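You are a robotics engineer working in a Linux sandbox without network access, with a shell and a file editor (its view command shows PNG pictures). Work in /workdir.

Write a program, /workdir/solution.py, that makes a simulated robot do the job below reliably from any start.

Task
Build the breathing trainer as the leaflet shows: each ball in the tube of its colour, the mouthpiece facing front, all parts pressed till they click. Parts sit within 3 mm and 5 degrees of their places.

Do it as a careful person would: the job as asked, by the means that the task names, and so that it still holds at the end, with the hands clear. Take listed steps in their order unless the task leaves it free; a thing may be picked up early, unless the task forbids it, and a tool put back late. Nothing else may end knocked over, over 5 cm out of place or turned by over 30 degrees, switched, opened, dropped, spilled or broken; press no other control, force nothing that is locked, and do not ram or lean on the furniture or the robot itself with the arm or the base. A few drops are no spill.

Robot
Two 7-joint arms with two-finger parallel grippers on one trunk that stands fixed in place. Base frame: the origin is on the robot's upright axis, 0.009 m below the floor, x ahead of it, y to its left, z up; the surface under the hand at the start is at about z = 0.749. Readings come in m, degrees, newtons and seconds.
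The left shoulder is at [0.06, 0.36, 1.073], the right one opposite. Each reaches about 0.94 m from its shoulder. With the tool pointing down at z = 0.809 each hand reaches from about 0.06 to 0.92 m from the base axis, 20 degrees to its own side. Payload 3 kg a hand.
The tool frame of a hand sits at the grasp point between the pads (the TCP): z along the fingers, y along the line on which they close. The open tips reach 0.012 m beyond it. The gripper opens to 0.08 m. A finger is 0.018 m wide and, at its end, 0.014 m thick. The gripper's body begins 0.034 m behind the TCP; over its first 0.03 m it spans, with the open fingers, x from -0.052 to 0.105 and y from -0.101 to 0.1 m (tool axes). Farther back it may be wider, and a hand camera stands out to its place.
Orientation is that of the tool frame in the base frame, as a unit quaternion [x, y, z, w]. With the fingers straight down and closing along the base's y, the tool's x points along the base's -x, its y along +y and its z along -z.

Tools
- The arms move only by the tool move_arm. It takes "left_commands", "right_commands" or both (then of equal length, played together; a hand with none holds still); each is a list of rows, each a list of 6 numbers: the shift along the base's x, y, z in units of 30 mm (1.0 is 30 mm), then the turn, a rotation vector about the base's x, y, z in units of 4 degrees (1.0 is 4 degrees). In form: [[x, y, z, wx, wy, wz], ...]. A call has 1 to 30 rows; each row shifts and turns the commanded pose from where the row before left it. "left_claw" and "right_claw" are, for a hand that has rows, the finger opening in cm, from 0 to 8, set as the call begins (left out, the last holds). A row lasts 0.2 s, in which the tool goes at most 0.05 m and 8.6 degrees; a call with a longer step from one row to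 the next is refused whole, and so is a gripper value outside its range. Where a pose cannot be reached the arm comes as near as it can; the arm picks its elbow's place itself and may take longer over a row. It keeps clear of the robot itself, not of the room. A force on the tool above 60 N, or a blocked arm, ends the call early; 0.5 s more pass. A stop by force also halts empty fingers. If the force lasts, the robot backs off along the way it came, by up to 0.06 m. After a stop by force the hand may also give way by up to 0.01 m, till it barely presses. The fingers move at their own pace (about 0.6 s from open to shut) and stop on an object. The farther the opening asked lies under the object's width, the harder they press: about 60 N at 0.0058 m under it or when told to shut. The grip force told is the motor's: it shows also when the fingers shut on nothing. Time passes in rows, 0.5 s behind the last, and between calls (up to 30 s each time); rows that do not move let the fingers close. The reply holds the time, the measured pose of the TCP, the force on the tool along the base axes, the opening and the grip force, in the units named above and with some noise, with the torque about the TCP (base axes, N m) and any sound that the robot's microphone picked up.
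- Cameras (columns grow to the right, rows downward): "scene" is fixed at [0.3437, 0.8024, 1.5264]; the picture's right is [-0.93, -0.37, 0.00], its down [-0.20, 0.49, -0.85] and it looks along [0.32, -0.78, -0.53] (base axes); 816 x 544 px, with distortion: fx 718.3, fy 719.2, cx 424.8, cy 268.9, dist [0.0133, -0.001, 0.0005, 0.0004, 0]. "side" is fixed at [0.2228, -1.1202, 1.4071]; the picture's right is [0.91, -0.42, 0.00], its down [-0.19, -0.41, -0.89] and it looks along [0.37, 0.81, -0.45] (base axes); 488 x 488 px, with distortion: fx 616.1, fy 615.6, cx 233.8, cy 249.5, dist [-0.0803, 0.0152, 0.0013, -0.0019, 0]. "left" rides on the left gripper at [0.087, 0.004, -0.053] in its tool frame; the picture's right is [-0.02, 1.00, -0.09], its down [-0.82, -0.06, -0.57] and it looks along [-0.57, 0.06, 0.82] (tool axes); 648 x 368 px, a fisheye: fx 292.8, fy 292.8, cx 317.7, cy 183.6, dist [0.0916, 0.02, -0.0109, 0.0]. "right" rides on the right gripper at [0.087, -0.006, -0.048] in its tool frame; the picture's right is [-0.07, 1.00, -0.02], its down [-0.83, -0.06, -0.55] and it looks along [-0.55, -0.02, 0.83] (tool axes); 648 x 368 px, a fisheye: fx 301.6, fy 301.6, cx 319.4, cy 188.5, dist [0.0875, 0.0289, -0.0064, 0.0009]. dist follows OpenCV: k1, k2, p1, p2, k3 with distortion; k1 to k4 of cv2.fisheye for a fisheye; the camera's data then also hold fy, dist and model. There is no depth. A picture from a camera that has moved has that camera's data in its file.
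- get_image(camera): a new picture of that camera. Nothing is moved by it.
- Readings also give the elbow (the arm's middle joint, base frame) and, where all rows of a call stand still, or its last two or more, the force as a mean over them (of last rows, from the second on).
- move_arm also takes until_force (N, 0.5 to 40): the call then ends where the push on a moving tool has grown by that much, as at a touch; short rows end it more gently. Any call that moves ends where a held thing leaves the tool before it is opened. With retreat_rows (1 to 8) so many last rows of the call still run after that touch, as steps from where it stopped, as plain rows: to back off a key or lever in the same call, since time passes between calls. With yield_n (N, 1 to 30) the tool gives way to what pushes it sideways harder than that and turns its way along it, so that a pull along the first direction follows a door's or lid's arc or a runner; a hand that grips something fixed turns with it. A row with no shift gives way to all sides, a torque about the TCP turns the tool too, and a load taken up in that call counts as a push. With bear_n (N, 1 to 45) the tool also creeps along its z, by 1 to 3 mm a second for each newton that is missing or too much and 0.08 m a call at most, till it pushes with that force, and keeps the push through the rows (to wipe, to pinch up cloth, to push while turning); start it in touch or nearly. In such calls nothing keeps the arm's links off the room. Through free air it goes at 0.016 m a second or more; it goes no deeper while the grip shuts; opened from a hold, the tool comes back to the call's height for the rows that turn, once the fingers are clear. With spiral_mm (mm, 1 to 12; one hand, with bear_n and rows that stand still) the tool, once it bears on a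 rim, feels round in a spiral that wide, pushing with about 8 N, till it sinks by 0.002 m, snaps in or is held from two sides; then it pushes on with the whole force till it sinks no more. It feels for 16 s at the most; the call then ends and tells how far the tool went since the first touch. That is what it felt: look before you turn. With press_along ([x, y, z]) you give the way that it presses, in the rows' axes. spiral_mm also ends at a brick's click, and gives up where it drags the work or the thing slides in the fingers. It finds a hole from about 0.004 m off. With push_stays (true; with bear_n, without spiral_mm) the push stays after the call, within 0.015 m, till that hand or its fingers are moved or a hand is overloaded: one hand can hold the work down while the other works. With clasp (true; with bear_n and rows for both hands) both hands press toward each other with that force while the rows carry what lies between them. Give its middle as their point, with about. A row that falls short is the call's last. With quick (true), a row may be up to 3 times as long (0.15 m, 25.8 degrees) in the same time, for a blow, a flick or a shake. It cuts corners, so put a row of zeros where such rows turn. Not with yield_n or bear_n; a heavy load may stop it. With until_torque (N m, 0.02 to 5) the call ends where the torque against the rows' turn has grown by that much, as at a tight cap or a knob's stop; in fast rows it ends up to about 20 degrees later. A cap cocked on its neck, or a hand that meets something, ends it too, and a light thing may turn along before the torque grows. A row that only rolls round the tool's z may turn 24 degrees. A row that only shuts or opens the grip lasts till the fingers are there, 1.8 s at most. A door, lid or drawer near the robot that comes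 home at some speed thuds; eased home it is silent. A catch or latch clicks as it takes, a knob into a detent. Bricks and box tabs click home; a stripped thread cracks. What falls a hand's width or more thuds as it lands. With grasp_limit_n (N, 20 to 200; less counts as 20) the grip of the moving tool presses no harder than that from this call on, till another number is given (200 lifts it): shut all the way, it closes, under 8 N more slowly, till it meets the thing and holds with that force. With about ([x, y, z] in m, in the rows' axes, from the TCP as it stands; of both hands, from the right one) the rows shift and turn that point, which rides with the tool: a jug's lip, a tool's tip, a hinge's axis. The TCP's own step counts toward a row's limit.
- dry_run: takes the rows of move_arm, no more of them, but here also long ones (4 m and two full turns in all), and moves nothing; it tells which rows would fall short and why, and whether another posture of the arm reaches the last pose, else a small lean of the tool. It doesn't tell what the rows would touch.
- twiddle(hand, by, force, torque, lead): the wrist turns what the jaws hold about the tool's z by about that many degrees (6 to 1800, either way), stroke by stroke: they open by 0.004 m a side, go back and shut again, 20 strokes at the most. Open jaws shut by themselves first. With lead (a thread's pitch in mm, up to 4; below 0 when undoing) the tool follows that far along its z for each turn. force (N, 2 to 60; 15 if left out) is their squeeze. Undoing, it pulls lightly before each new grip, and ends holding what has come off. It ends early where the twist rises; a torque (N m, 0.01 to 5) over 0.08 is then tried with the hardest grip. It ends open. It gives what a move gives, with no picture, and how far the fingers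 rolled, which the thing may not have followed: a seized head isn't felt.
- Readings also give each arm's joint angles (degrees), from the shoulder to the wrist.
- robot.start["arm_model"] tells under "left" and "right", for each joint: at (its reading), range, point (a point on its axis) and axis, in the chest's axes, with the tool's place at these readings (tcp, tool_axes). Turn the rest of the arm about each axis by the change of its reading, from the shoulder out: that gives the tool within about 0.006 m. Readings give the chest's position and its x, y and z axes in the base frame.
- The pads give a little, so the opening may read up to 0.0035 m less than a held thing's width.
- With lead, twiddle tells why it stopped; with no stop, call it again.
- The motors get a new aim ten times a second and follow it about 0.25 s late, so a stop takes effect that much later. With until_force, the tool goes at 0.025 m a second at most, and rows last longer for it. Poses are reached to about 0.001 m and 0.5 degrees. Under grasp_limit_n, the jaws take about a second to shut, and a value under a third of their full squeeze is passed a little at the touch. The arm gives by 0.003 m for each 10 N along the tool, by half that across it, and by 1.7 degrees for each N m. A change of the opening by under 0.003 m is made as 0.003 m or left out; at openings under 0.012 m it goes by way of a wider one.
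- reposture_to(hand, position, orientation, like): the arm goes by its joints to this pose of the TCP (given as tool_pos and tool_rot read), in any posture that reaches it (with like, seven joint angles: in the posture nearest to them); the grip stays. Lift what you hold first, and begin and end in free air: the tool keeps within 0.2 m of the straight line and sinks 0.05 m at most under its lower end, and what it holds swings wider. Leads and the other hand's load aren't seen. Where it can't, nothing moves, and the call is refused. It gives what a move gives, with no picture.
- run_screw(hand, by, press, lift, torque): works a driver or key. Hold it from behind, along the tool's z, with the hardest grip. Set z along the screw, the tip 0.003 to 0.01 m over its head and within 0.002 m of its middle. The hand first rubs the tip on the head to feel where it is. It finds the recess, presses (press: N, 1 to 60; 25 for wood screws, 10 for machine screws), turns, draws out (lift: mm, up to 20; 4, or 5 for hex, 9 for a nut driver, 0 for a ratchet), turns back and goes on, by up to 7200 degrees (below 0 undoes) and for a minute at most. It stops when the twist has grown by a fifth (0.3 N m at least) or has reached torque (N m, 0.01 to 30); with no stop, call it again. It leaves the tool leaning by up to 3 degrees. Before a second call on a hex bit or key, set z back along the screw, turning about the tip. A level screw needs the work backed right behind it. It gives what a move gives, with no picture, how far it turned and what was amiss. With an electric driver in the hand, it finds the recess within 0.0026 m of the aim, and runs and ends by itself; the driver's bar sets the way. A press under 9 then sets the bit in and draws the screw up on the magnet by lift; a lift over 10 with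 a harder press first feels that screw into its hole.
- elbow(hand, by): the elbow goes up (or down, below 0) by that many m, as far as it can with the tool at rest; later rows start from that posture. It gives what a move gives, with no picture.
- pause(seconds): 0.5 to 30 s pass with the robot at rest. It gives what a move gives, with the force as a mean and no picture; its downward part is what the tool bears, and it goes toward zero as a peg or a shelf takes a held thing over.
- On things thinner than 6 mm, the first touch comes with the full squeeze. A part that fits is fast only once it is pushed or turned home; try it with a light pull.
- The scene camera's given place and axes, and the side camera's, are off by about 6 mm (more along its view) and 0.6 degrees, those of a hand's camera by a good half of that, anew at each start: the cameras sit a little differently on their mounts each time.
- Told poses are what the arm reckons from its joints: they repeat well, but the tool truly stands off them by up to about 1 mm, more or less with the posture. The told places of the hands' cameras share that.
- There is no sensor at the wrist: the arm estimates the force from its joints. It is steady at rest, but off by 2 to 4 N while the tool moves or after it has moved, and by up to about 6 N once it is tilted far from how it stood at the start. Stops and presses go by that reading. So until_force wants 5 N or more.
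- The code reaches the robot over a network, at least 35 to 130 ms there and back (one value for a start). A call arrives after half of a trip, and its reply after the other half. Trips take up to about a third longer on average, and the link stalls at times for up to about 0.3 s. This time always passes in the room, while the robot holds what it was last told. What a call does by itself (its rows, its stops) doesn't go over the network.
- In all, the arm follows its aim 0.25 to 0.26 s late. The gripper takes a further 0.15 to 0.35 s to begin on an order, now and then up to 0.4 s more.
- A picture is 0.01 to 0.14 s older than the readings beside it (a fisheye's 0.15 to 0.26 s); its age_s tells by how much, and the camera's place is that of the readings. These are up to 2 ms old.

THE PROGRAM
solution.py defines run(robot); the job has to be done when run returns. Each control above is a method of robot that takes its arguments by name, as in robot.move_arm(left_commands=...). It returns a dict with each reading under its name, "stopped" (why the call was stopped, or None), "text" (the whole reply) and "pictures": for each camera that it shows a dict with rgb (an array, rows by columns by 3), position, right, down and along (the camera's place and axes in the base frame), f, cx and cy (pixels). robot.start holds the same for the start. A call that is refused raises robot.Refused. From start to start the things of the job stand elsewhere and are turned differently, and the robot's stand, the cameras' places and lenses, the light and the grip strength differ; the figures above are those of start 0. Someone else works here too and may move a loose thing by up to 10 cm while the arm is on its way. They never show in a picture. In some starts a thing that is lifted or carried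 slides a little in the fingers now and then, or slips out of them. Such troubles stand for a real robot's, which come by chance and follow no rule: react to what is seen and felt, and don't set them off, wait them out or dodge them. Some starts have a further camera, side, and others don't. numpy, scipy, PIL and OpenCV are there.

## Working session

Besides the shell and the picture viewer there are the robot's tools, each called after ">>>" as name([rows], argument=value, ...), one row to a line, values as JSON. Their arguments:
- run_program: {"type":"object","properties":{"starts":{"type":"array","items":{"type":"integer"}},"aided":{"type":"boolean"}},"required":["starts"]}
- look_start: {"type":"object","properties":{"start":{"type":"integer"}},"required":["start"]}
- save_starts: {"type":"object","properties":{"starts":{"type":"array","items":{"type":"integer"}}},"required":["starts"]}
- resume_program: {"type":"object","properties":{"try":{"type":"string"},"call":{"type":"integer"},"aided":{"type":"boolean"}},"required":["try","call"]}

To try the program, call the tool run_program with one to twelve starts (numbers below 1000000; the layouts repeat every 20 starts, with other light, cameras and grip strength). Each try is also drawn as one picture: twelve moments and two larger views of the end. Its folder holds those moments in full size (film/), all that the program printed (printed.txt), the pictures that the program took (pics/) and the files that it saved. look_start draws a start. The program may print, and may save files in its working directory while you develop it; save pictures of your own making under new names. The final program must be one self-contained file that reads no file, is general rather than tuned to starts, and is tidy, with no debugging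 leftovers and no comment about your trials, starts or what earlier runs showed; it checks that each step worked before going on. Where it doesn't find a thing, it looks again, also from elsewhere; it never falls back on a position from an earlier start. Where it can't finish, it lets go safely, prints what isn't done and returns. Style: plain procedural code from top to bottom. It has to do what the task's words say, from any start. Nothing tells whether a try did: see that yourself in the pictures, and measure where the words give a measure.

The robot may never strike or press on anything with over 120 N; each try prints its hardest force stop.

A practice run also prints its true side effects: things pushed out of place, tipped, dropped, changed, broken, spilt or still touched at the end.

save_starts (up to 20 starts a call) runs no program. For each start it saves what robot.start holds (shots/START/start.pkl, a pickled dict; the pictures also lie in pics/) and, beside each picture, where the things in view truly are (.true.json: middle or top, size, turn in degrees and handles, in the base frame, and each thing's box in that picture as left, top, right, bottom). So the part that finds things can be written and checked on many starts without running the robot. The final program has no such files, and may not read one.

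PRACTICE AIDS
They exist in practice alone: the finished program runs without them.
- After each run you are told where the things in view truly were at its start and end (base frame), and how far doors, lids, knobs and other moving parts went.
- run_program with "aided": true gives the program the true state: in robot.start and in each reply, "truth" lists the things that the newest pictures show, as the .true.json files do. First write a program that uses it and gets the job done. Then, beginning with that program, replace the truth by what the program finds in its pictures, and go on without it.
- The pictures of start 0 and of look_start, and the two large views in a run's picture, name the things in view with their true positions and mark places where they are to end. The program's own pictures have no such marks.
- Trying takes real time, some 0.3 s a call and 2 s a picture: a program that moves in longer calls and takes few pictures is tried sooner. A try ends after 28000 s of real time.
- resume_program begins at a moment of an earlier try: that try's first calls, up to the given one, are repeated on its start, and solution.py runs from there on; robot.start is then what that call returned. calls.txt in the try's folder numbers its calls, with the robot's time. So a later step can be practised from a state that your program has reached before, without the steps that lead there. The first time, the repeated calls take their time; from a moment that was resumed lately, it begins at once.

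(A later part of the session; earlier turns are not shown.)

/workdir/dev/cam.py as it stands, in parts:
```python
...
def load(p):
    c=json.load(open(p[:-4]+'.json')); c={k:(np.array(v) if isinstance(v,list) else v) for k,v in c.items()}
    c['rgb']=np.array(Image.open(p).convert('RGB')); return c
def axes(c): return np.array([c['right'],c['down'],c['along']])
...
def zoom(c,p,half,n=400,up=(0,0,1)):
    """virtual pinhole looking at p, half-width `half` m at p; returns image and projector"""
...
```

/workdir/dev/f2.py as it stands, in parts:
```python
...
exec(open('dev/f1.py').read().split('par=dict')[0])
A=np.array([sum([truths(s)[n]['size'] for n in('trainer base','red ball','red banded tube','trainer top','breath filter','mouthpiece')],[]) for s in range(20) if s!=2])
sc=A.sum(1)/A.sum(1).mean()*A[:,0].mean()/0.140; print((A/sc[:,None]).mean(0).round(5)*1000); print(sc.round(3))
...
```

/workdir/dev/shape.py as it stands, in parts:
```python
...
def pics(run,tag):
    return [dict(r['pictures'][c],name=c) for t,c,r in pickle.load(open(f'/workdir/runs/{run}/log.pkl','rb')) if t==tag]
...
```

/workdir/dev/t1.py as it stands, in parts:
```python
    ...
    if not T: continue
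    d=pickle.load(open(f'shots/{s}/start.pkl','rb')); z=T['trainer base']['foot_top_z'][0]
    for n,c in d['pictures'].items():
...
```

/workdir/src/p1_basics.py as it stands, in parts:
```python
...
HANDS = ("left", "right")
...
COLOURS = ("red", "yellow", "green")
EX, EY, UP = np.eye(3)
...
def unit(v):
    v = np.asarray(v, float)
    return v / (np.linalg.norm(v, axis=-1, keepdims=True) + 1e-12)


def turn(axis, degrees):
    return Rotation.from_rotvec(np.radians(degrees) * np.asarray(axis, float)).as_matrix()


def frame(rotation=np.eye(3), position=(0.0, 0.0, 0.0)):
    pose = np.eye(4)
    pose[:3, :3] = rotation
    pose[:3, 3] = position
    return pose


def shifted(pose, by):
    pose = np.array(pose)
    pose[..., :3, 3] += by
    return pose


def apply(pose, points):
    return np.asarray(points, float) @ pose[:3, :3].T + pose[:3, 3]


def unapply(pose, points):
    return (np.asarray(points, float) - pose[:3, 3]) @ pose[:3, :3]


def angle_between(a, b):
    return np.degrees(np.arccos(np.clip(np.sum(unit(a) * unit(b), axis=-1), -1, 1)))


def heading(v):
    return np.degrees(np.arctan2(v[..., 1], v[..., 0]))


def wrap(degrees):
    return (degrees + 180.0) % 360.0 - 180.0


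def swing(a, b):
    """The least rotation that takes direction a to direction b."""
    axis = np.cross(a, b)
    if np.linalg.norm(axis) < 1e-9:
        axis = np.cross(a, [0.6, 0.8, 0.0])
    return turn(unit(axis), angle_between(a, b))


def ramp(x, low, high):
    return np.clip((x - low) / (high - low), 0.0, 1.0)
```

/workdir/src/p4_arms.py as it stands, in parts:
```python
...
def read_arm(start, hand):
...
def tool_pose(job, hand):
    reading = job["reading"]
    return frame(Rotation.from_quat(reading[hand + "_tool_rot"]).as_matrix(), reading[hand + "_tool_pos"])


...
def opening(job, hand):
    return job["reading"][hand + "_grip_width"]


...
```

View /workdir/v/a.png

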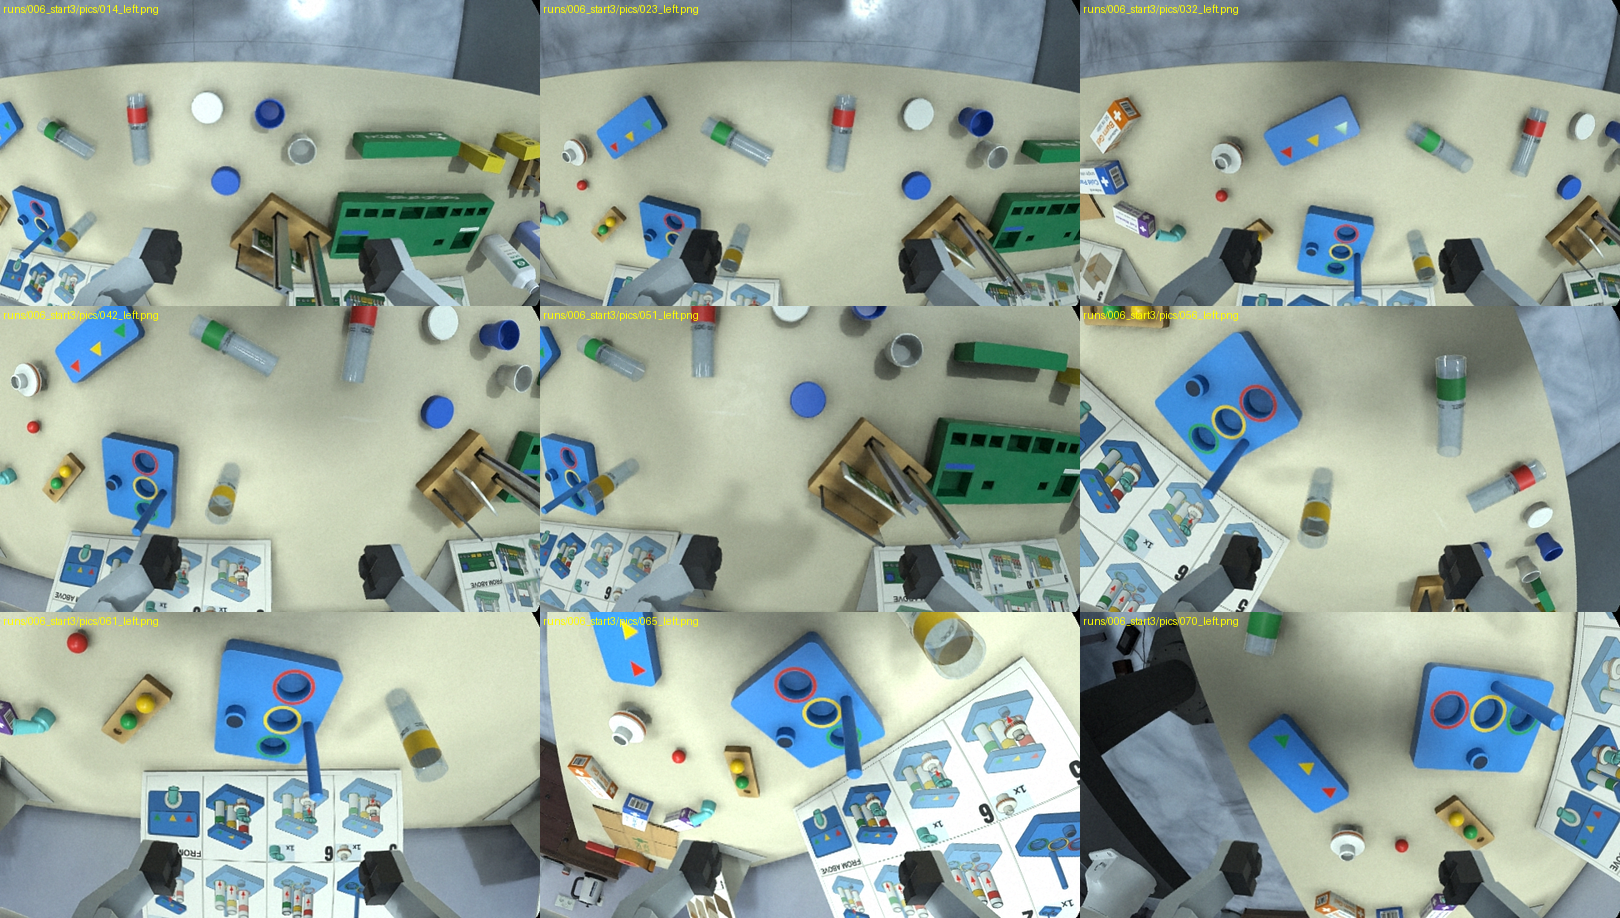

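```bash
cd /workdir; cat > src/p2_models.py <<'E'


# ---------------------------------------------------------------- part shapes (drawn in mm, at scale 1)

# Hue, its tolerance, and the saturations over which a paint's match rises and falls again.
PAINTS = {
    "red": (0, 13, 0.28, 0.50, 2.0, 3.0),
    "yellow": (47, 9, 0.45, 0.68, 2.0, 3.0),
    "green": (126, 22, 0.22, 0.45, 2.0, 3.0),
    "blue": (206, 12, 0.22, 0.48, 2.0, 3.0),
    "teal": (168, 16, 0.12, 0.28, 0.62, 0.8),
    "orange": (17, 8, 0.28, 0.50, 2.0, 3.0),
    "white": (0, 180, -2.0, -1.0, 0.10, 0.30),
    "clear": (0, 180, -2.0, -1.0, 0.07, 0.19),
    "dark": (0, 180, -2.0, -1.0, 0.35, 0.6),
}
PAINT = {name: k for k, name in enumerate(PAINTS)}
PAINT_TABLE = np.array(list(PAINTS.values()), np.float32)
SMOOTH, CREASE, PRINT = range(3)

PITCH, ROW_Y, POST_Y, PORT_Y = 43.0, 14.2, 43.2, -35.6  # places on the base; its front is -y
DECK, POST_TOP, PORT_TOP = 24.0, 115.0, 38.0
TUBE_RADIUS, TUBE_LENGTH, BALL_RADIUS, FILTER_HEIGHT = 14.5, 105.0, 10.5, 48.0
SPOUT = frame(turn(EX, 55.0), (0.0, 0.0, 24.6))


def circle(radius, z, x=0.0, y=0.0, count=32):
    a = np.arange(count) * 2 * np.pi / count
    return np.stack([x + radius * np.cos(a), y + radius * np.sin(a), np.full(count, z)], 1)


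def lathe(profile, x=0.0, y=0.0):
    return np.vstack([circle(radius, z, x, y) for radius, z in profile])


def sphere(radius, z):
    a = np.radians(np.arange(-82.5, 83, 15))
    return lathe(zip(1.005 * radius * np.cos(a), z + 1.005 * radius * np.sin(a)))


def slab(length, width, height, radius=8.0):
    a = np.radians([90 * corner + 22.5 * k for corner in range(4) for k in range(5)])
    x = np.repeat([1, -1, -1, 1], 5) * (length / 2 - radius) + radius * np.cos(a)
    y = np.repeat([1, 1, -1, -1], 5) * (width / 2 - radius) + radius * np.sin(a)
    return np.vstack([np.stack([x, y, np.full(20, z)], 1) for z in (0.0, height)])


def spout_oval(half_width, half_height, along):
    return apply(SPOUT, circle(1.0, along) * [half_width, half_height, 1.0])


def strokes(a, b, face1, face2, outward, kind, paint):
    """Cuts edges into short strokes that can be looked for in a picture."""
    count = np.ceil(np.linalg.norm(b - a, axis=1) / 1.6).astype(int)
    edge = np.repeat(np.arange(len(a)), count)
    index = np.arange(len(edge)) - np.repeat(np.cumsum(count) - count, count)
    step = (b - a)[edge] / count[edge, None]
    return {"at": a[edge] + step * (index[:, None] + 0.5), "step": step, "face1": face1[edge],
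            "face2": face2[edge], "outward": outward[edge], "kind": kind[edge],
            "paint": np.full(len(edge), PAINT[paint])}


def solid(points, paint):
    """A convex piece: its edges, its bounding planes and points on its skin."""
    hull = ConvexHull(points)
    normals = hull.equations[:, :3]
    face, neighbour = np.repeat(np.arange(len(normals)), 3), hull.neighbors.ravel()
    a, b = (points[hull.simplices[:, order].ravel()] for order in ([1, 2, 0], [2, 0, 1]))
    bend = angle_between(normals[face], normals[neighbour])
    real = (face < neighbour) & (bend > 0.1)
    face1, face2 = normals[face[real]], normals[neighbour[real]]
    edges = strokes(a[real], b[real], face1, face2, face1 + face2, np.where(bend[real] > 36, CREASE, SMOOTH), paint)
    shares = np.array([(i, j, 40 - i - j) for i in range(41) for j in range(41 - i)]) / 40
    skin = (shares @ points[hull.simplices]).reshape(-1, 3)
    kept = np.unique(np.round(skin / 3.5), axis=0, return_index=True)[1]
    return {"edges": edges, "planes": np.unique(hull.equations.round(5), axis=0), "corners": points,
            "skin": skin[kept], "normals": normals[kept // len(shares)], "paint": paint}


def printed(points, paint, normal=UP, hole=False):
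    """A closed outline on a flat face, painted inside (outside for a hole)."""
    ahead, normals = np.roll(points, -1, 0), np.tile(normal, (len(points), 1))
    outward = ((points + ahead) / 2 - points.mean(0)) * (-1 if hole else 1)
    return {"edges": strokes(points, ahead, normals, normals, outward, np.full(len(points), PRINT), paint)}


def patch(piece, count=60):
    """Some of a piece's skin, to be checked for its paint."""
    chosen = np.random.default_rng(0).permutation(len(piece["skin"]))[:count]
    return piece["skin"][chosen], piece["normals"][chosen], piece["paint"]


def flat_patch(points, paint):
    return points, np.tile(UP, (len(points), 1)), paint


def shape(kind, pieces, patches, beacon, rests, round_about_z=False):
    """beacon: paint, place and radius of what shows from afar. rests: what points up as the part lies."""
    solids = [piece for piece in pieces if "planes" in piece]
    corners = np.vstack([piece["corners"] for piece in solids])
    middle = (corners.min(0) + corners.max(0)) / 2
    model = {key: np.concatenate([piece["edges"][key] for piece in pieces]) for key in pieces[0]["edges"]}
    return dict(model, type=kind, corners=corners, middle=middle, patches=patches, beacon=beacon,
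                radius=np.linalg.norm(corners - middle, axis=1).max(), rests=unit(rests), round=round_about_z,
                skin=np.vstack([piece["skin"] for piece in solids]),
                solids=[piece["planes"] for piece in solids],
                opaque=[piece["planes"] for piece in solids if piece["paint"] != "clear"])


def base_shape():
    pieces = [solid(slab(140, 112, DECK), "blue"),
              solid(lathe([(6, DECK), (6, POST_TOP - 1.5), (4.5, POST_TOP)], 0, POST_Y), "blue"),
              solid(lathe([(10.9, DECK), (10.9, PORT_TOP - 1.8), (9.1, PORT_TOP)], 0, PORT_Y), "blue"),
              printed(circle(8.1, PORT_TOP, 0, PORT_Y), "dark")]
    patches = [patch(pieces[0], 150), patch(pieces[1], 30)]
    for k, colour in enumerate(COLOURS):
        x = (k - 1) * PITCH
        pieces += [printed(circle(20.3, DECK + 0.1, x, ROW_Y), colour),
                   printed(circle(16.3, DECK + 0.1, x, ROW_Y), colour, hole=True)]
        patches.append(flat_patch(circle(18.3, DECK, x, ROW_Y, 16), colour))
    return shape("base", pieces, patches, ("blue", (0, 0, DECK), 60), [UP])


def top_shape():
    pieces = [solid(slab(128, 58, 18), "blue"), printed(circle(8, 0, 0, 19), "blue", -UP)]
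    patches = [patch(pieces[0], 150)]
    for k, colour in enumerate(COLOURS):
        middle = np.array([(k - 1) * PITCH, -11.5, 18.1])
        arrow = circle(11.5, 0, count=3) @ turn(UP, -90).T
        pieces += [printed(middle + arrow, colour), printed(circle(16.5, 0, middle[0], -10), "blue", -UP)]
        patches.append(flat_patch(middle + 0.4 * arrow, colour))
    return shape("top", pieces, patches, ("blue", (0, 0, 12), 35), [UP, -UP])


def tube_shape(colour):
    pieces = [solid(lathe([(TUBE_RADIUS + 0.1, 65.5), (TUBE_RADIUS + 0.1, 87.4)]), colour),
              solid(lathe([(TUBE_RADIUS - 0.3, 0), (TUBE_RADIUS - 0.3, TUBE_LENGTH)]), "clear")]
    return shape("tube", pieces, [patch(piece) for piece in pieces], (colour, (0, 0, 76.5), 14), [UP, EX, -UP], True)


def ball_shape(colour):
    piece = solid(sphere(BALL_RADIUS, 0), colour)
    return shape("ball", [piece], [patch(piece)], (colour, (0, 0, 0), 11), [UP], True)


def filter_shape():
    pieces = [solid(lathe([(24.1, 23), (24.1, 27)]), "orange"),
              solid(lathe([(14.3, 16), (24, 20), (24, 30), (11, 34)]), "white"),
              solid(lathe([(11, 34), (11, FILTER_HEIGHT - 1.5), (9.7, FILTER_HEIGHT)]), "white"),
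              solid(lathe([(14.3, 0), (14.3, 20)]), "white"),
              printed(circle(8.8, FILTER_HEIGHT), "white", hole=True)]
    patches = [(circle(24, 25), circle(1, 0), "orange"), patch(pieces[1]), patch(pieces[2], 20)]
    return shape("filter", pieces, patches, ("orange", (0, 0, 25), 26), [UP, (0.9, 0, 0.44), (0.8, 0, -0.6), -UP], True)


def mouthpiece_shape():
    pieces = [solid(lathe([(14.3, 0), (14.3, 18), (11.5, 20.3)]), "teal"),
              solid(sphere(10.5, 23), "teal"),
              solid(np.vstack([spout_oval(9.9, 8.4, 0), spout_oval(12.6, 8.8, 14), spout_oval(13.9, 9.2, 30)]), "teal"),
              solid(np.vstack([spout_oval(14.7, 10.3, 29.5), spout_oval(14.7, 10.3, 32)]), "teal"),
              printed(spout_oval(11.8, 7.8, 32), "teal", SPOUT[:3, 2]),
              printed(circle(12.3, 0), "teal", -UP)]
    on_back = [turn(SPOUT[:3, 2], roll) @ turn(EX, 142) @ UP for roll in (0, -25, 25, -55, 55, -90, 90)]
    return shape("mouthpiece", pieces, [patch(pieces[k], 50) for k in (0, 2, 3)], ("teal", (0, -8, 25), 20), [UP] + on_back)


def scaled(model, scale):
    """A shape in metres, at this kit's size."""
    k = scale / 1000
    result = dict(model, **{key: model[key] * k for key in ("at", "step", "corners", "middle", "radius", "skin")})
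    for key in ("solids", "opaque"):
        result[key] = [planes * [1, 1, 1, k] for planes in model[key]]
    result["patches"] = [(points * k, normals, paint) for points, normals, paint in model["patches"]]
    paint, place, radius = model["beacon"]
    result["beacon"] = (paint, np.array(place) * k, radius * k)
    return result


def kit_shapes():
    shapes = {"base": base_shape(), "top": top_shape()}
    shapes.update({colour + " tube": tube_shape(colour) for colour in COLOURS})
    shapes.update({"mouthpiece": mouthpiece_shape(), "filter": filter_shape()})
    shapes.update({colour + " ball": ball_shape(colour) for colour in COLOURS})
    return shapes


def set_scale(job, scale):
    job["scale"] = scale
    job["models"] = {name: scaled(model, scale) for name, model in job["shapes"].items()}


def resting(job, name, rotation, place):
    """The pose of a part that lies on the bench with its middle over a place."""
    model = job["models"][name]
    position = np.array([place[0], place[1], 0.0]) - rotation @ model["middle"]
    position[2] = job["bench"] - (model["corners"] @ rotation[2]).min()
    return frame(rotation, position)


def middle_of(job, name):
    return apply(job["poses"][name], job["models"][name]["middle"])


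def gap_to(job, name, points):
    """About how far points are outside a part."""
    local = unapply(job["poses"][name], points)
    return np.min([(local @ planes[:, :3].T + planes[:, 3]).max(-1) for planes in job["models"][name]["solids"]], 0)
E
cat > src/p3_vision.py <<'E'


# ---------------------------------------------------------------- pictures

BENCH_COLOUR = np.array([0.68, 0.63, 0.56])
CELL = 0.004
GRID = np.stack(np.meshgrid(np.arange(0.36, 1.06, CELL), np.arange(-0.76, 0.68, CELL), indexing="ij"), -1)


def make_view(job, camera, picture):
    """A picture with its camera's told pose, and where the hands were."""
    u, _, vt = np.linalg.svd(np.array([picture["right"], picture["down"], picture["along"]]).T)
    grain = cv2.Sobel(cv2.GaussianBlur(picture["rgb"].astype(np.float32), (0, 0), 0.6), -1, 1, 0) / 8
    return dict(picture, camera=camera, told=frame(u @ vt, picture["position"]),
                noise=max(0.5, np.percentile(np.linalg.norm(grain, axis=2), 40)),
                hands={hand: (tool_pose(job, hand), opening(job, hand)) for hand in HANDS})


def camera_pose(job, view):
    return view["told"] @ job["mounts"].get(view["camera"], np.eye(4))


def to_pixels(view, local):
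    x, y, z = np.moveaxis(local, -1, 0)
    k = [float(value) for value in view["dist"]]
    if view["model"] == "fisheye":
        radius = np.sqrt(x * x + y * y) + 1e-9
        angle = np.arctan2(radius, z)
        square = np.minimum(angle * angle, 1.7)
        stretch = angle * (1 + square * (k[0] + square * (k[1] + square * (k[2] + square * k[3])))) / radius
        u, v = x * stretch, y * stretch
    else:
        x, y = x / np.maximum(z, 0.01), y / np.maximum(z, 0.01)
        square = np.minimum(x * x + y * y, 1.0)
        stretch = 1 + square * (k[0] + square * (k[1] + square * k[4]))
        u = x * stretch + 2 * k[2] * x * y + k[3] * (square + 2 * x * x)
        v = y * stretch + 2 * k[3] * x * y + k[2] * (square + 2 * y * y)
    return np.stack([view["f"] * u + view["cx"], view["fy"] * v + view["cy"]], -1)


def project(job, view, points):
    return to_pixels(view, unapply(camera_pose(job, view), points))


def in_picture(view, pixels, border=2):
    height, width = view["rgb"].shape[:2]
    return ((pixels > border) & (pixels < np.array([width, height]) - 1 - border)).all(-1)


def colours_at(job, view, pixels):
    """Balanced colours at a two-dimensional array of pixels."""
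    found = cv2.remap(view["rgb"], pixels.astype(np.float32), None, cv2.INTER_CUBIC)
    return found * job["gains"][view["camera"]]


def paint_match(colours, paint):
    """From 0 to 1, how well a two-dimensional array of colours fits a paint (or one paint a row)."""
    hue, saturation, value = np.moveaxis(cv2.cvtColor(colours.astype(np.float32), cv2.COLOR_RGB2HSV), -1, 0)
    middle, tolerance, rise0, rise1, fall0, fall1 = np.moveaxis(PAINT_TABLE[paint], -1, 0)[..., None]
    return (ramp(np.abs(wrap(hue - middle)), 1.7 * tolerance, tolerance) * ramp(value, 0.04, 0.1)
            * ramp(saturation, rise0, rise1) * ramp(saturation, fall1, fall0))


def grid_at(height):
    return np.dstack([GRID, np.full(GRID.shape[:2], height)])


def cell_of(points):
    index = np.round((np.asarray(points)[..., :2] - GRID[0, 0]) / CELL).astype(int)
    return tuple(np.moveaxis(np.clip(index, 0, np.array(GRID.shape[:2]) - 1), -1, 0))


def balance_colours(job, views):
    """Sets each camera's gains so that the bench has the same colour in all of them."""
    points = grid_at(job["bench"])[(np.abs(GRID - [0.72, -0.05]) < [0.14, 0.35]).all(-1)]
    for camera in {view["camera"] for view in views}:
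        seen = []
        for view in views:
            if view["camera"] == camera:
                pixels = project(job, view, points)
                column, row = pixels[in_picture(view, pixels)].astype(int).T
                seen.append(view["rgb"][row, column] + 1.0)
        seen = np.vstack(seen)
        level = np.median(seen.mean(1))
        usable = seen[seen.max(1) <= max(248, np.percentile(seen.max(1), 50))]
        tint = usable / usable.mean(1, keepdims=True)
        usual = np.median(tint[np.ptp(tint, axis=1) < 0.45], 0)
        job["gains"][camera] = (BENCH_COLOUR / (level * usual)).astype(np.float32)


def behind(planes, eye, points, margin):
    """Which points a convex body, grown by a margin, hides from an eye."""
    height, slope = planes[:, :3] @ eye + planes[:, 3] - margin, (points - eye) @ planes[:, :3].T
    cut = -height / np.where(np.abs(slope) < 1e-12, 1e-12, slope)
    return np.where(slope < 0, cut, 0).max(1, initial=0) < np.where(slope >= 0, cut, 1).min(1, initial=1)


def behind_hands(job, view, points):
    eye, hidden = camera_pose(job, view)[:3, 3], np.zeros(len(points), bool)
    for hand, (tool, width) in view["hands"].items():
        start = unapply(tool, eye)
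        way = unapply(tool, points) - start + 1e-12
        low, high = hand_boxes(job, hand, width)
        for k in range(FINGER_BOXES if hand == view["camera"] else len(low)):
            a, b = (low[k] - 0.001 - start) / way, (high[k] + 0.001 - start) / way
            hidden |= np.minimum(a, b).max(1, initial=0) < np.maximum(a, b).min(1, initial=1)
    return hidden


def behind_parts(job, view, points, but):
    eye, hidden = camera_pose(job, view)[:3, 3], np.zeros(len(points), bool)
    rays = unit(points - eye)
    for name, pose in job["poses"].items():
        if name != but:
            model = job["models"][name]
            near = np.linalg.norm(np.cross(rays, middle_of(job, name) - eye), axis=1) < model["radius"] + 0.002
            for planes in model["opaque"] if near.any() else []:
                hidden[near] |= behind(planes, unapply(pose, eye), unapply(pose, points[near]), 0.0005)
    return hidden


# ---------------------------------------------------------------- fitting outlines

def outline(job, view, name, pose):
    """A part's visible strokes, about one to three pixels: their indices, points and weights."""
    model = job["models"][name]
    eye = unapply(pose, camera_pose(job, view)[:3, 3])
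    front1, front2 = (np.sum((eye - model["at"]) * model[key], 1) > 0 for key in ("face1", "face2"))
    index = np.nonzero((front1 != front2) | (front1 & (model["kind"] != SMOOTH)))[0]
    sight = model["at"][index] - eye
    length = view["f"] * np.linalg.norm(np.cross(model["step"][index], sight), axis=1) / np.sum(sight ** 2, 1)
    index = index[np.diff(np.floor(np.cumsum(np.minimum(length / 2.5, 1.0))), prepend=0) > 0]
    index = index[in_picture(view, project(job, view, apply(pose, model["at"][index])), 4)]
    for planes in model["opaque"]:
        index = index[~behind(planes, eye, model["at"][index], -0.00025)]
    points = apply(pose, model["at"][index])
    shown = ~(behind_hands(job, view, points) | behind_parts(job, view, points, name))
    return index[shown], points[shown], (front1 & front2 & (model["kind"] == CREASE))[index[shown]]


def find_edges(job, view, name, pose, reach):
    """Looks across each stroke of an outline for edges: their offsets in pixels and how likely each is."""
    model, eye = job["models"][name], camera_pose(job, view)[:3, 3]
    index, points, inner = outline(job, view, name, pose)
    if len(index) < 6:
        return None
    along = unit(model["step"][index] @ pose[:3, :3].T)
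    across = unit(np.cross(along, points - eye))
    across *= np.where(np.sum(across * (model["outward"][index] @ pose[:3, :3].T), 1) < 0, -1, 1)[:, None]
    pixels, ahead, aside = project(job, view, np.array([points, points + 1e-4 * along, points + 1e-4 * across]))
    tangent = unit(ahead - pixels)
    normal = tangent[:, ::-1] * [1, -1]
    gain = np.sum(normal * (aside - pixels), 1) / 1e-4
    normal *= np.sign(gain)[:, None]

    steps = np.arange(-reach - 2, reach + 2.1, 0.5)
    lines = pixels[:, None] + steps[:, None] * normal[:, None]
    profile = sum(colours_at(job, view, lines + k * tangent[:, None]) for k in (-1, 0, 1)) / 3
    slope = ndimage.gaussian_filter1d(profile / job["gains"][view["camera"]], 1.2, axis=1, order=1)
    slope = 2 * np.linalg.norm(slope, axis=2)
    before, here, after = slope[:, 3:-5], slope[:, 4:-4], slope[:, 5:-3]
    offsets = steps[4:-4] + np.clip(0.25 * (before - after) / np.minimum(before - 2 * here + after, -1e-6), -0.3, 0.3)
    strength = ((here > before) & (here >= after)) * ramp(here / view["noise"], 2.0, 6.0)
    strength *= ramp(here / (ndimage.maximum_filter1d(slope, 11, axis=1)[:, 4:-4] + 1e-6), 0.15, 0.6)

    paint = model["paint"][index]
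    match = paint_match(profile, paint)
    inside, outside = match[:, 1:-7], match[:, 7:-1]
    coloured = np.where(inner[:, None], 0.4 * inside * outside, np.maximum(inside - outside, 0.25 * inside)) + 0.02
    plain = 0.15 + 0.35 * np.maximum(inside, ramp(inside - outside, 0.0, 0.5))
    likely = strength * np.where((paint >= PAINT["white"])[:, None], plain, coloured)
    return {"points": points, "pull": across * np.abs(gain)[:, None], "offsets": offsets, "likely": likely,
            "paint": paint, "view": view}


def agreement(found):
    """From 0 to 1, how much of an outline lies on fitting edges; each paint counts alike."""
    if not found:
        return 0.0
    hits = np.concatenate([(ramp(edges["likely"], 0.02, 0.25) * ramp(np.abs(edges["offsets"]), 1.8, 0.6)).max(1)
                           for edges in found])
    paint = np.concatenate([edges["paint"] for edges in found])
    weight = np.bincount(paint)[paint] ** -0.5
    return float(np.sum(hits * weight) / (np.sum(weight) + 0.5))


def small_motion(x):
    return frame(turn(x[3:], 1.0), x[:3])


def motion_columns(edges, about):
    """Pixels that each stroke moves per unit of shift and turn in a frame's axes."""
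    lever = np.radians(np.cross(edges["points"] - about[:3, 3], edges["pull"]))
    return np.hstack([edges["pull"] @ about[:3, :3], lever @ about[:3, :3]])


def solve_edges(found, columns, spread, so_far, reach):
    """The change that brings strokes onto their likeliest edges, held back by the prior's spread."""
    offsets, likely = (np.vstack([edges[key] for edges in found]) for key in ("offsets", "likely"))
    best = np.argsort(-likely, axis=1)[:, :4]
    offsets, likely = np.take_along_axis(offsets, best, 1), np.take_along_axis(likely, best, 1)
    change = np.zeros(len(spread))
    for blur in np.geomspace(0.6 * reach, max(0.5, 0.15 * reach), 8):
        belief = likely * np.exp(-0.5 * ((offsets - (columns @ change)[:, None]) / blur) ** 2)
        belief /= belief.sum(1, keepdims=True) + 0.15
        normal = columns.T @ (columns * belief.sum(1)[:, None]) + np.diag(spread ** -2.0)
        change = np.linalg.solve(normal, columns.T @ (belief * offsets).sum(1) - so_far / spread ** 2)
    return change


def fit(job, name, guess, views, about, spread, reaches=(7, 4, 2)):
    """Refines a pose. spread: how far it may shift and turn in the frame about. Gives pose and agreement."""
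    pose, total = guess, np.zeros(6)
    for reach in reaches:
        found = list(filter(None, (find_edges(job, view, name, pose, reach) for view in views)))
        if not found:
            return guess, 0.0
        columns = np.vstack([motion_columns(edges, about) for edges in found])
        total += solve_edges(found, columns, np.array(spread, float), total, reach)
        pose = about @ small_motion(total) @ np.linalg.inv(about) @ guess
    return pose, agreement(list(filter(None, (find_edges(job, view, name, pose, 2) for view in views))))


def fit_on_bench(job, name, guess, views, reaches=(7, 4, 2)):
    model = job["models"][name]
    rocks = model["type"] in ("mouthpiece", "filter") and abs(guess[2, 2]) < 0.97
    rise = 0.01 if model["type"] == "ball" else 0.002 if rocks else 0.0005
    tilt = 20.0 if rocks else 0.05
    spin = 0.01 if model["round"] and abs(guess[2, 2]) > 0.97 else 20.0
    about = frame(position=apply(guess, model["middle"]))
    return fit(job, name, guess, views, about, (0.02, 0.02, rise, tilt, tilt, spin), reaches)


def calibrate(job, views, reaches):
    """Fits the base, the kit's scale and both hand cameras' seats on their mounts together."""
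    seat = [0.002] * 3 + [0.2] * 3
    spread = np.array([0.02, 0.02, 0.02, 0.02, 0.02, 10.0, 0.05] + seat + seat)
    total, found = np.zeros(len(spread)), []
    for reach in reaches:
        pose = job["poses"]["base"]
        found = list(filter(None, (find_edges(job, view, "base", pose, reach) for view in views)))
        columns = np.vstack([np.hstack(
            [motion_columns(edges, pose), np.sum(edges["pull"] * (edges["points"] - pose[:3, 3]), 1)[:, None]]
            + [-motion_columns(edges, camera_pose(job, edges["view"])) * (edges["view"]["camera"] == hand)
               for hand in HANDS]) for edges in found])
        change = solve_edges(found, columns, spread, total, reach)
        total += change
        job["poses"]["base"] = pose @ small_motion(change[:6] * [1, 1, 1, 0, 0, 1])
        set_scale(job, job["scale"] * (1 + change[6]))
        for hand, part in zip(HANDS, (change[7:13], change[13:])):
            job["mounts"][hand] = job["mounts"][hand] @ small_motion(part)
    job["bench"] = job["poses"]["base"][2, 3]
    return agreement(found)


# ---------------------------------------------------------------- searching for parts

def paint_score(job, name, poses, views):
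    """For each pose, how well the pictures show the part's paints where it would have them."""
    scores = []
    for points, normals, paint in job["models"][name]["patches"]:
        placed = points @ poses[:, :3, :3].transpose(0, 2, 1) + poses[:, None, :3, 3]
        facing = normals @ poses[:, :3, :3].transpose(0, 2, 1)
        good, seen = 0.3, 1.0
        for view in views:
            pixels = project(job, view, placed)
            toward = np.sum(facing * unit(camera_pose(job, view)[:3, 3] - placed), -1)
            shown = in_picture(view, pixels) & (toward > 0.15)
            good = good + np.sum(shown * paint_match(colours_at(job, view, pixels), PAINT[paint]), 1)
            seen = seen + shown.sum(1)
        scores.append(good / seen)
    return np.mean(scores, 0)


def plan_view(job, view, height):
    """A picture laid on a level plane, and which cells of it the camera saw."""
    points = grid_at(height)
    pixels = project(job, view, points)
    coarse = points[::3, ::3]
    hidden = behind_hands(job, view, coarse.reshape(-1, 3)).reshape(coarse.shape[:2])
    hidden = np.kron(hidden, np.ones((3, 3), bool))[:GRID.shape[0], :GRID.shape[1]]
    return colours_at(job, view, pixels), in_picture(view, pixels) & ~hidden


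def paint_spots(job, views, paint, height, radius, count):
    """The places at a height where most pictures show a blot of a paint."""
    total, seen = 0.0, 0.5
    for view in views:
        colours, shown = plan_view(job, view, height)
        total, seen = total + shown * paint_match(colours, PAINT[paint]), seen + shown
    share = total / seen
    blot = cv2.GaussianBlur(share, (0, 0), 0.7 * radius / CELL) - cv2.GaussianBlur(share, (0, 0), 1.4 * radius / CELL)
    peaks = (blot == ndimage.maximum_filter(blot, int(2 * radius / CELL) + 1)) & (blot > max(0.003, 0.08 * blot.max()))
    return grid_at(height)[peaks][np.argsort(-blot[peaks])[:count]]


def best_views(job, views, point, count):
    """Near pictures of a point from unlike directions."""
    points = point[None]
    views = [view for view in views
             if in_picture(view, project(job, view, point), 15) and not behind_hands(job, view, points)[0]]
    sights = [camera_pose(job, view)[:3, 3] - point for view in views]
    costs, chosen = np.array([np.linalg.norm(sight) / view["f"] for sight, view in zip(sights, views)]), []
    for _ in range(min(count, len(views))):
        k = costs.argmin()
        chosen.append(views[k])
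        costs *= 1 + 0.6 * ramp(angle_between(np.array(sights), sights[k]), 35, 5)
        costs[k] = np.inf
    return chosen


def guesses_at(job, name, rest, spot, views):
    """The likeliest few poses of a part that rests in one way with its beacon near a spot."""
    model = job["models"][name]
    _, beacon, radius = model["beacon"]
    yaws = [0] if model["round"] and abs(rest[2]) > 0.97 else range(0, 360, 10)
    steps = np.linspace(-1, 1, 3 if radius < 0.022 and len(yaws) > 1 else 5 if len(yaws) > 1 else 11)
    steps = steps * (radius if model["type"] == "filter" else min(0.3 * radius, 0.009))
    jitter = np.array([(x, y, 0) for x in steps for y in steps])
    poses = []
    for yaw in yaws:
        pose = resting(job, name, turn(UP, yaw) @ swing(rest, UP), spot)
        pose[:2, 3] += (spot - apply(pose, beacon))[:2]
        if model["type"] == "ball":
            pose[2, 3] = spot[2]
        poses.append(shifted(np.tile(pose, (len(jitter), 1, 1)), jitter))
    scores = paint_score(job, name, np.vstack(poses), views).reshape(len(yaws), -1)
    best = scores.max(1)
    peaks = np.nonzero(best == ndimage.maximum_filter1d(best, 5, mode="wrap"))[0]
    return [(best[k], poses[k][scores[k].argmin()], views) for k in peaks[np.argsort(-best[peaks])[:3]]]


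def search(job, name, views, near=None, within=np.inf):
    """Looks for a loose part in pictures. Gives its likeliest pose and the agreement."""
    model, guesses, spots = job["models"][name], [], {}
    paint, beacon, radius = model["beacon"]
    for rest in model["rests"]:
        height = apply(resting(job, name, swing(rest, UP), (0, 0)), beacon)[2] + 0.005 * (model["type"] == "ball")
        level = round((height - job["bench"]) / 0.02)
        if level not in spots:
            found = [spot for spot in paint_spots(job, views, paint, height, radius, 30)
                     if (near is None or np.linalg.norm((spot - near)[:2]) < within)
                     and all(gap_to(job, other, spot) > 0 for other in job["poses"] if other != name)]
            spots[level] = found[:8 if model["type"] == "filter" else 4]
        for spot in spots[level]:
            close = best_views(job, views, spot, 4)
            guesses += guesses_at(job, name, rest, spot, close) if close else []
    guesses.sort(key=lambda guess: -guess[0] - 0.1 * (guess[1][2, 2] > 0.97))
    fits = [fit_on_bench(job, name, pose, close) for _, pose, close in guesses[:12]]
    return max(fits, key=lambda result: result[1], default=(None, 0.0))
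E
cat > src/p5_room.py <<'E'


# ---------------------------------------------------------------- room for the hand

FINGER_BOXES = 6


def hand_boxes(job, hand, width):
    """Lower and upper corners of boxes that cover the hand, in its tool frame; the fingers come first."""
    inner = 500 * width
    finger = [((-9, inner, -10), (9, inner + 14, 10.5)),
              ((-10, inner + 2, -24), (10, inner + 21, -10)),
              ((-11, inner + 2, -40), (11, inner + 27, -24))]
    finger += [((x0, -y1, z0), (x1, -y0, z1)) for (x0, y0, z0), (x1, y1, z1) in finger]
    lens = 1000 * job["lenses"][hand][:3, 3]
    body = [((-21, -102, -70), (21, 102, -37)),
            ((-31, -104, -110), (31, 104, -70)),
            ((-52, -20, -76), (-21, 20, -34)),
            (lens - (17, 16, 9), lens + (17, 16, 9)),
            (lens - (9, 16, 17), lens + (9, 16, 17)),
            ((21, -12, -100), (80, 12, -52)),
            ((-55, -55, -200), (55, 55, -110))]
    boxes = np.array(finger + body) / 1000
    return boxes[:, 0], boxes[:, 1]
E
cat > dev/off.py <<'E'
import pickle,time,sys,glob
for f in sorted(glob.glob('/workdir/src/p*.py')): exec(compile(open(f).read(),f,'exec'))
import cam
def offjob(start,pics):
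    job=dict(reading=start,clicks=0,arms={h:read_arm(start,h) for h in HANDS},mounts={h:np.eye(4) for h in HANDS},gains={},poses={},bench=0.74,shapes=SH,lenses={})
    set_scale(job,1.0)
    for h in HANDS: job['lenses'][h]=np.linalg.inv(tool_pose(job,h))@make_view(job,h,pics[h])['told']
    return job
SH=kit_shapes()
TN={'base':'trainer base','top':'trainer top','filter':'breath filter','mouthpiece':'mouthpiece',**{c+' tube':c+' banded tube' for c in COLOURS},**{c+' ball':c+' ball' for c in COLOURS}}
def draw(job,view,name,pose,n=260,half=None,txt=''):
    C=camera_pose(job,view); c=dict(view,position=C[:3,3],right=C[:3,0],down=C[:3,1],along=C[:3,2]); m=job['models'][name]
    im,pr=cam.zoom(c,apply(pose,m['middle']),half or m['radius']*1.15+.004,n,up=C[:3,1] if view['camera'] in HANDS else UP)
    for q in pr(outline(job,view,name,pose)[1]): cv2.circle(im,tuple(int(v*16) for v in q),10,(255,0,255),-1,cv2.LINE_AA,4)
    cv2.putText(im,txt,(2,12),0,.42,(255,255,0),1); return im
E
cat > dev/t2.py <<'E'
exec(open('/workdir/dev/off.py').read())
for s in map(int,sys.argv[1:]):
    LOG,TR,st=pickle.load(open(glob.glob(f'runs/00[67]_start{s}/log.pkl')[0],'rb'))
    job=offjob(st,pickle.load(open(f'shots/{s}/start.pkl','rb'))['pictures']); V={'survey':[],'cal':[],'fixed':[]}
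    for tag,h,p,r in LOG: job['reading']=r; V[tag].append(make_view(job,h,p))
    balance_colours(job,V['survey']+V['fixed']); print(s,[round(v['noise'],1) for v in V['survey'][::9]])
    for n in SH:
        t=time.time(); pose,q=search(job,n,V['survey']+(V['cal'] if n!='base' else []))
        if pose is None: print(n,'none'); continue
        job['poses'][n]=pose
        if n=='base':
            q1=calibrate(job,V['survey'],(8,6,4,3)); q2=calibrate(job,V['survey']+V['cal'],(10,7,4,3,2,2)); print('cal',round(q1,2),round(q2,2),round(job['scale'],4),TR[TN[n]]['size'][0]/.14,round(job['bench'],4),[(m[:3,3]*1000).round(1) for m in job['mounts'].values()])
        T=TR[TN[n]]; pose=job['poses'][n]
        print(' ',n.ljust(12),round(q,2),((middle_of(job,n)-T['centre'])*1000).round(1),round(heading(pose[:3,0])),T['yaw'],round(angle_between(pose[:3,2],UP)),T['tilt'],round(time.time()-t,1))
E
python3 dev/t2.py 0 1 3
```

```text
0 [np.float32(1.1), np.float32(0.8)]
cal 0.64 0.77 1.0462 1.0499999999999998 0.7492 [array([-4.2, -1.5,  1.8]), array([ 2.7, -1.9,  0. ])]
  base         0.1 [-0.5  0.3 -0.6] -15 -15.0 0 0 3.4
  top          0.29 [-4.6 24.1 -0.3] 100 -80.0 180 0 2.5
  red tube     0.43 [-0.4 -1.3  0.5] 0 -111.0 0 0 1.7
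  yellow tube  0.41 [0.1 8.2 0.5] 58 91.0 90 90 1.7
  green tube   0.45 [0.1 2.7 0.5] 11 -23.0 90 90 1.7
  mouthpiece   0.25 [-15.1   6.2  -3.2] 134 -98.0 70 142 2.3
  filter       0.28 [ -11.6 -379.9   -2. ] -5 93.0 117 0 1.4
  red ball     0.93 [0.4 0.1 0.6] 0 162.0 0 0 0.6
  yellow ball  0.73 [ 0.4 -0.2  0.1] 0 35.0 0 0 0.7
  green ball   0.87 [ 0.6 -0.8  0.3] 0 -7.0 0 0 0.7
1 [np.float32(1.0), np.float32(0.8)]
cal 0.62 0.83 1.057 1.057142857142857 0.7476 [array([ 0.6,  0.2, -1.3]), array([-2.5, -1.2,  0.9])]
  base         0.14 [-0.4 -0.5 -0.6] 8 8.0 0 0 3.6
  top          0.32 [-4.6 24.5 -1.2] -78 102.0 180 0 2.5
  red tube     0.24 [ 359.8 -275.7  -39.7] -35 -64.0 90 0 2.4
  yellow tube  0.3 [51.5 40.  -0.1] -139 -142.0 90 90 2.3
  green tube   0.34 [-134.9  484.6  -39.9] 10 -50.0 90 0 2.2
  mouthpiece   0.34 [-0.2 -9.1  2.9] -137 8.0 149 133 2.1
  filter       0.24 [ -91.8 -163.8    1.7] -160 166.0 66 0 2.0
  red ball     0.92 [-0.7  0.3 -0.3] 0 155.0 0 0 0.7
  yellow ball  0.83 [-0.5 -0.6 -0.9] 0 -90.0 0 0 0.7
  green ball   0.83 [-0.2  0.2 -0.7] 0 127.0 0 0 0.7
3 [np.float32(1.4), np.float32(1.0)]
cal 0.6 0.73 1.0209 1.0285714285714285 0.741 [array([ 2.7, -0.8,  0.8]), array([ 2.4,  1.6, -1.7])]
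  base         0.13 [-0.3 -0.3  0.7] -11 -10.0 0 0 3.8
  top          0.24 [ 10.6 -21.1  -0.2] -64 117.0 0 0 2.5
  red tube     0.69 [-0.2 -0.2  0.5] -176 -4.0 90 90 1.7
  yellow tube  0.35 [181.5 485.4 -38.1] -38 -108.0 90 0 1.8
  green tube   0.68 [-0.2 -0.6  0.5] -104 62.0 90 90 1.7
  mouthpiece   0.65 [ 0.2 -0.5  0.3] -48 -47.0 0 0 2.3
  filter       0.25 [ -63.9 -185.5    0.7] 0 18.0 0 0 2.1
  red ball     0.91 [-0.1  0.1  0.6] 0 142.0 0 0 0.6
  yellow ball  0.84 [0.2 0.5 1. ] 0 41.0 0 0 0.7
  green ball   0.91 [-0.8 -0.1  0.8] 0 -140.0 0 0 0.7
```

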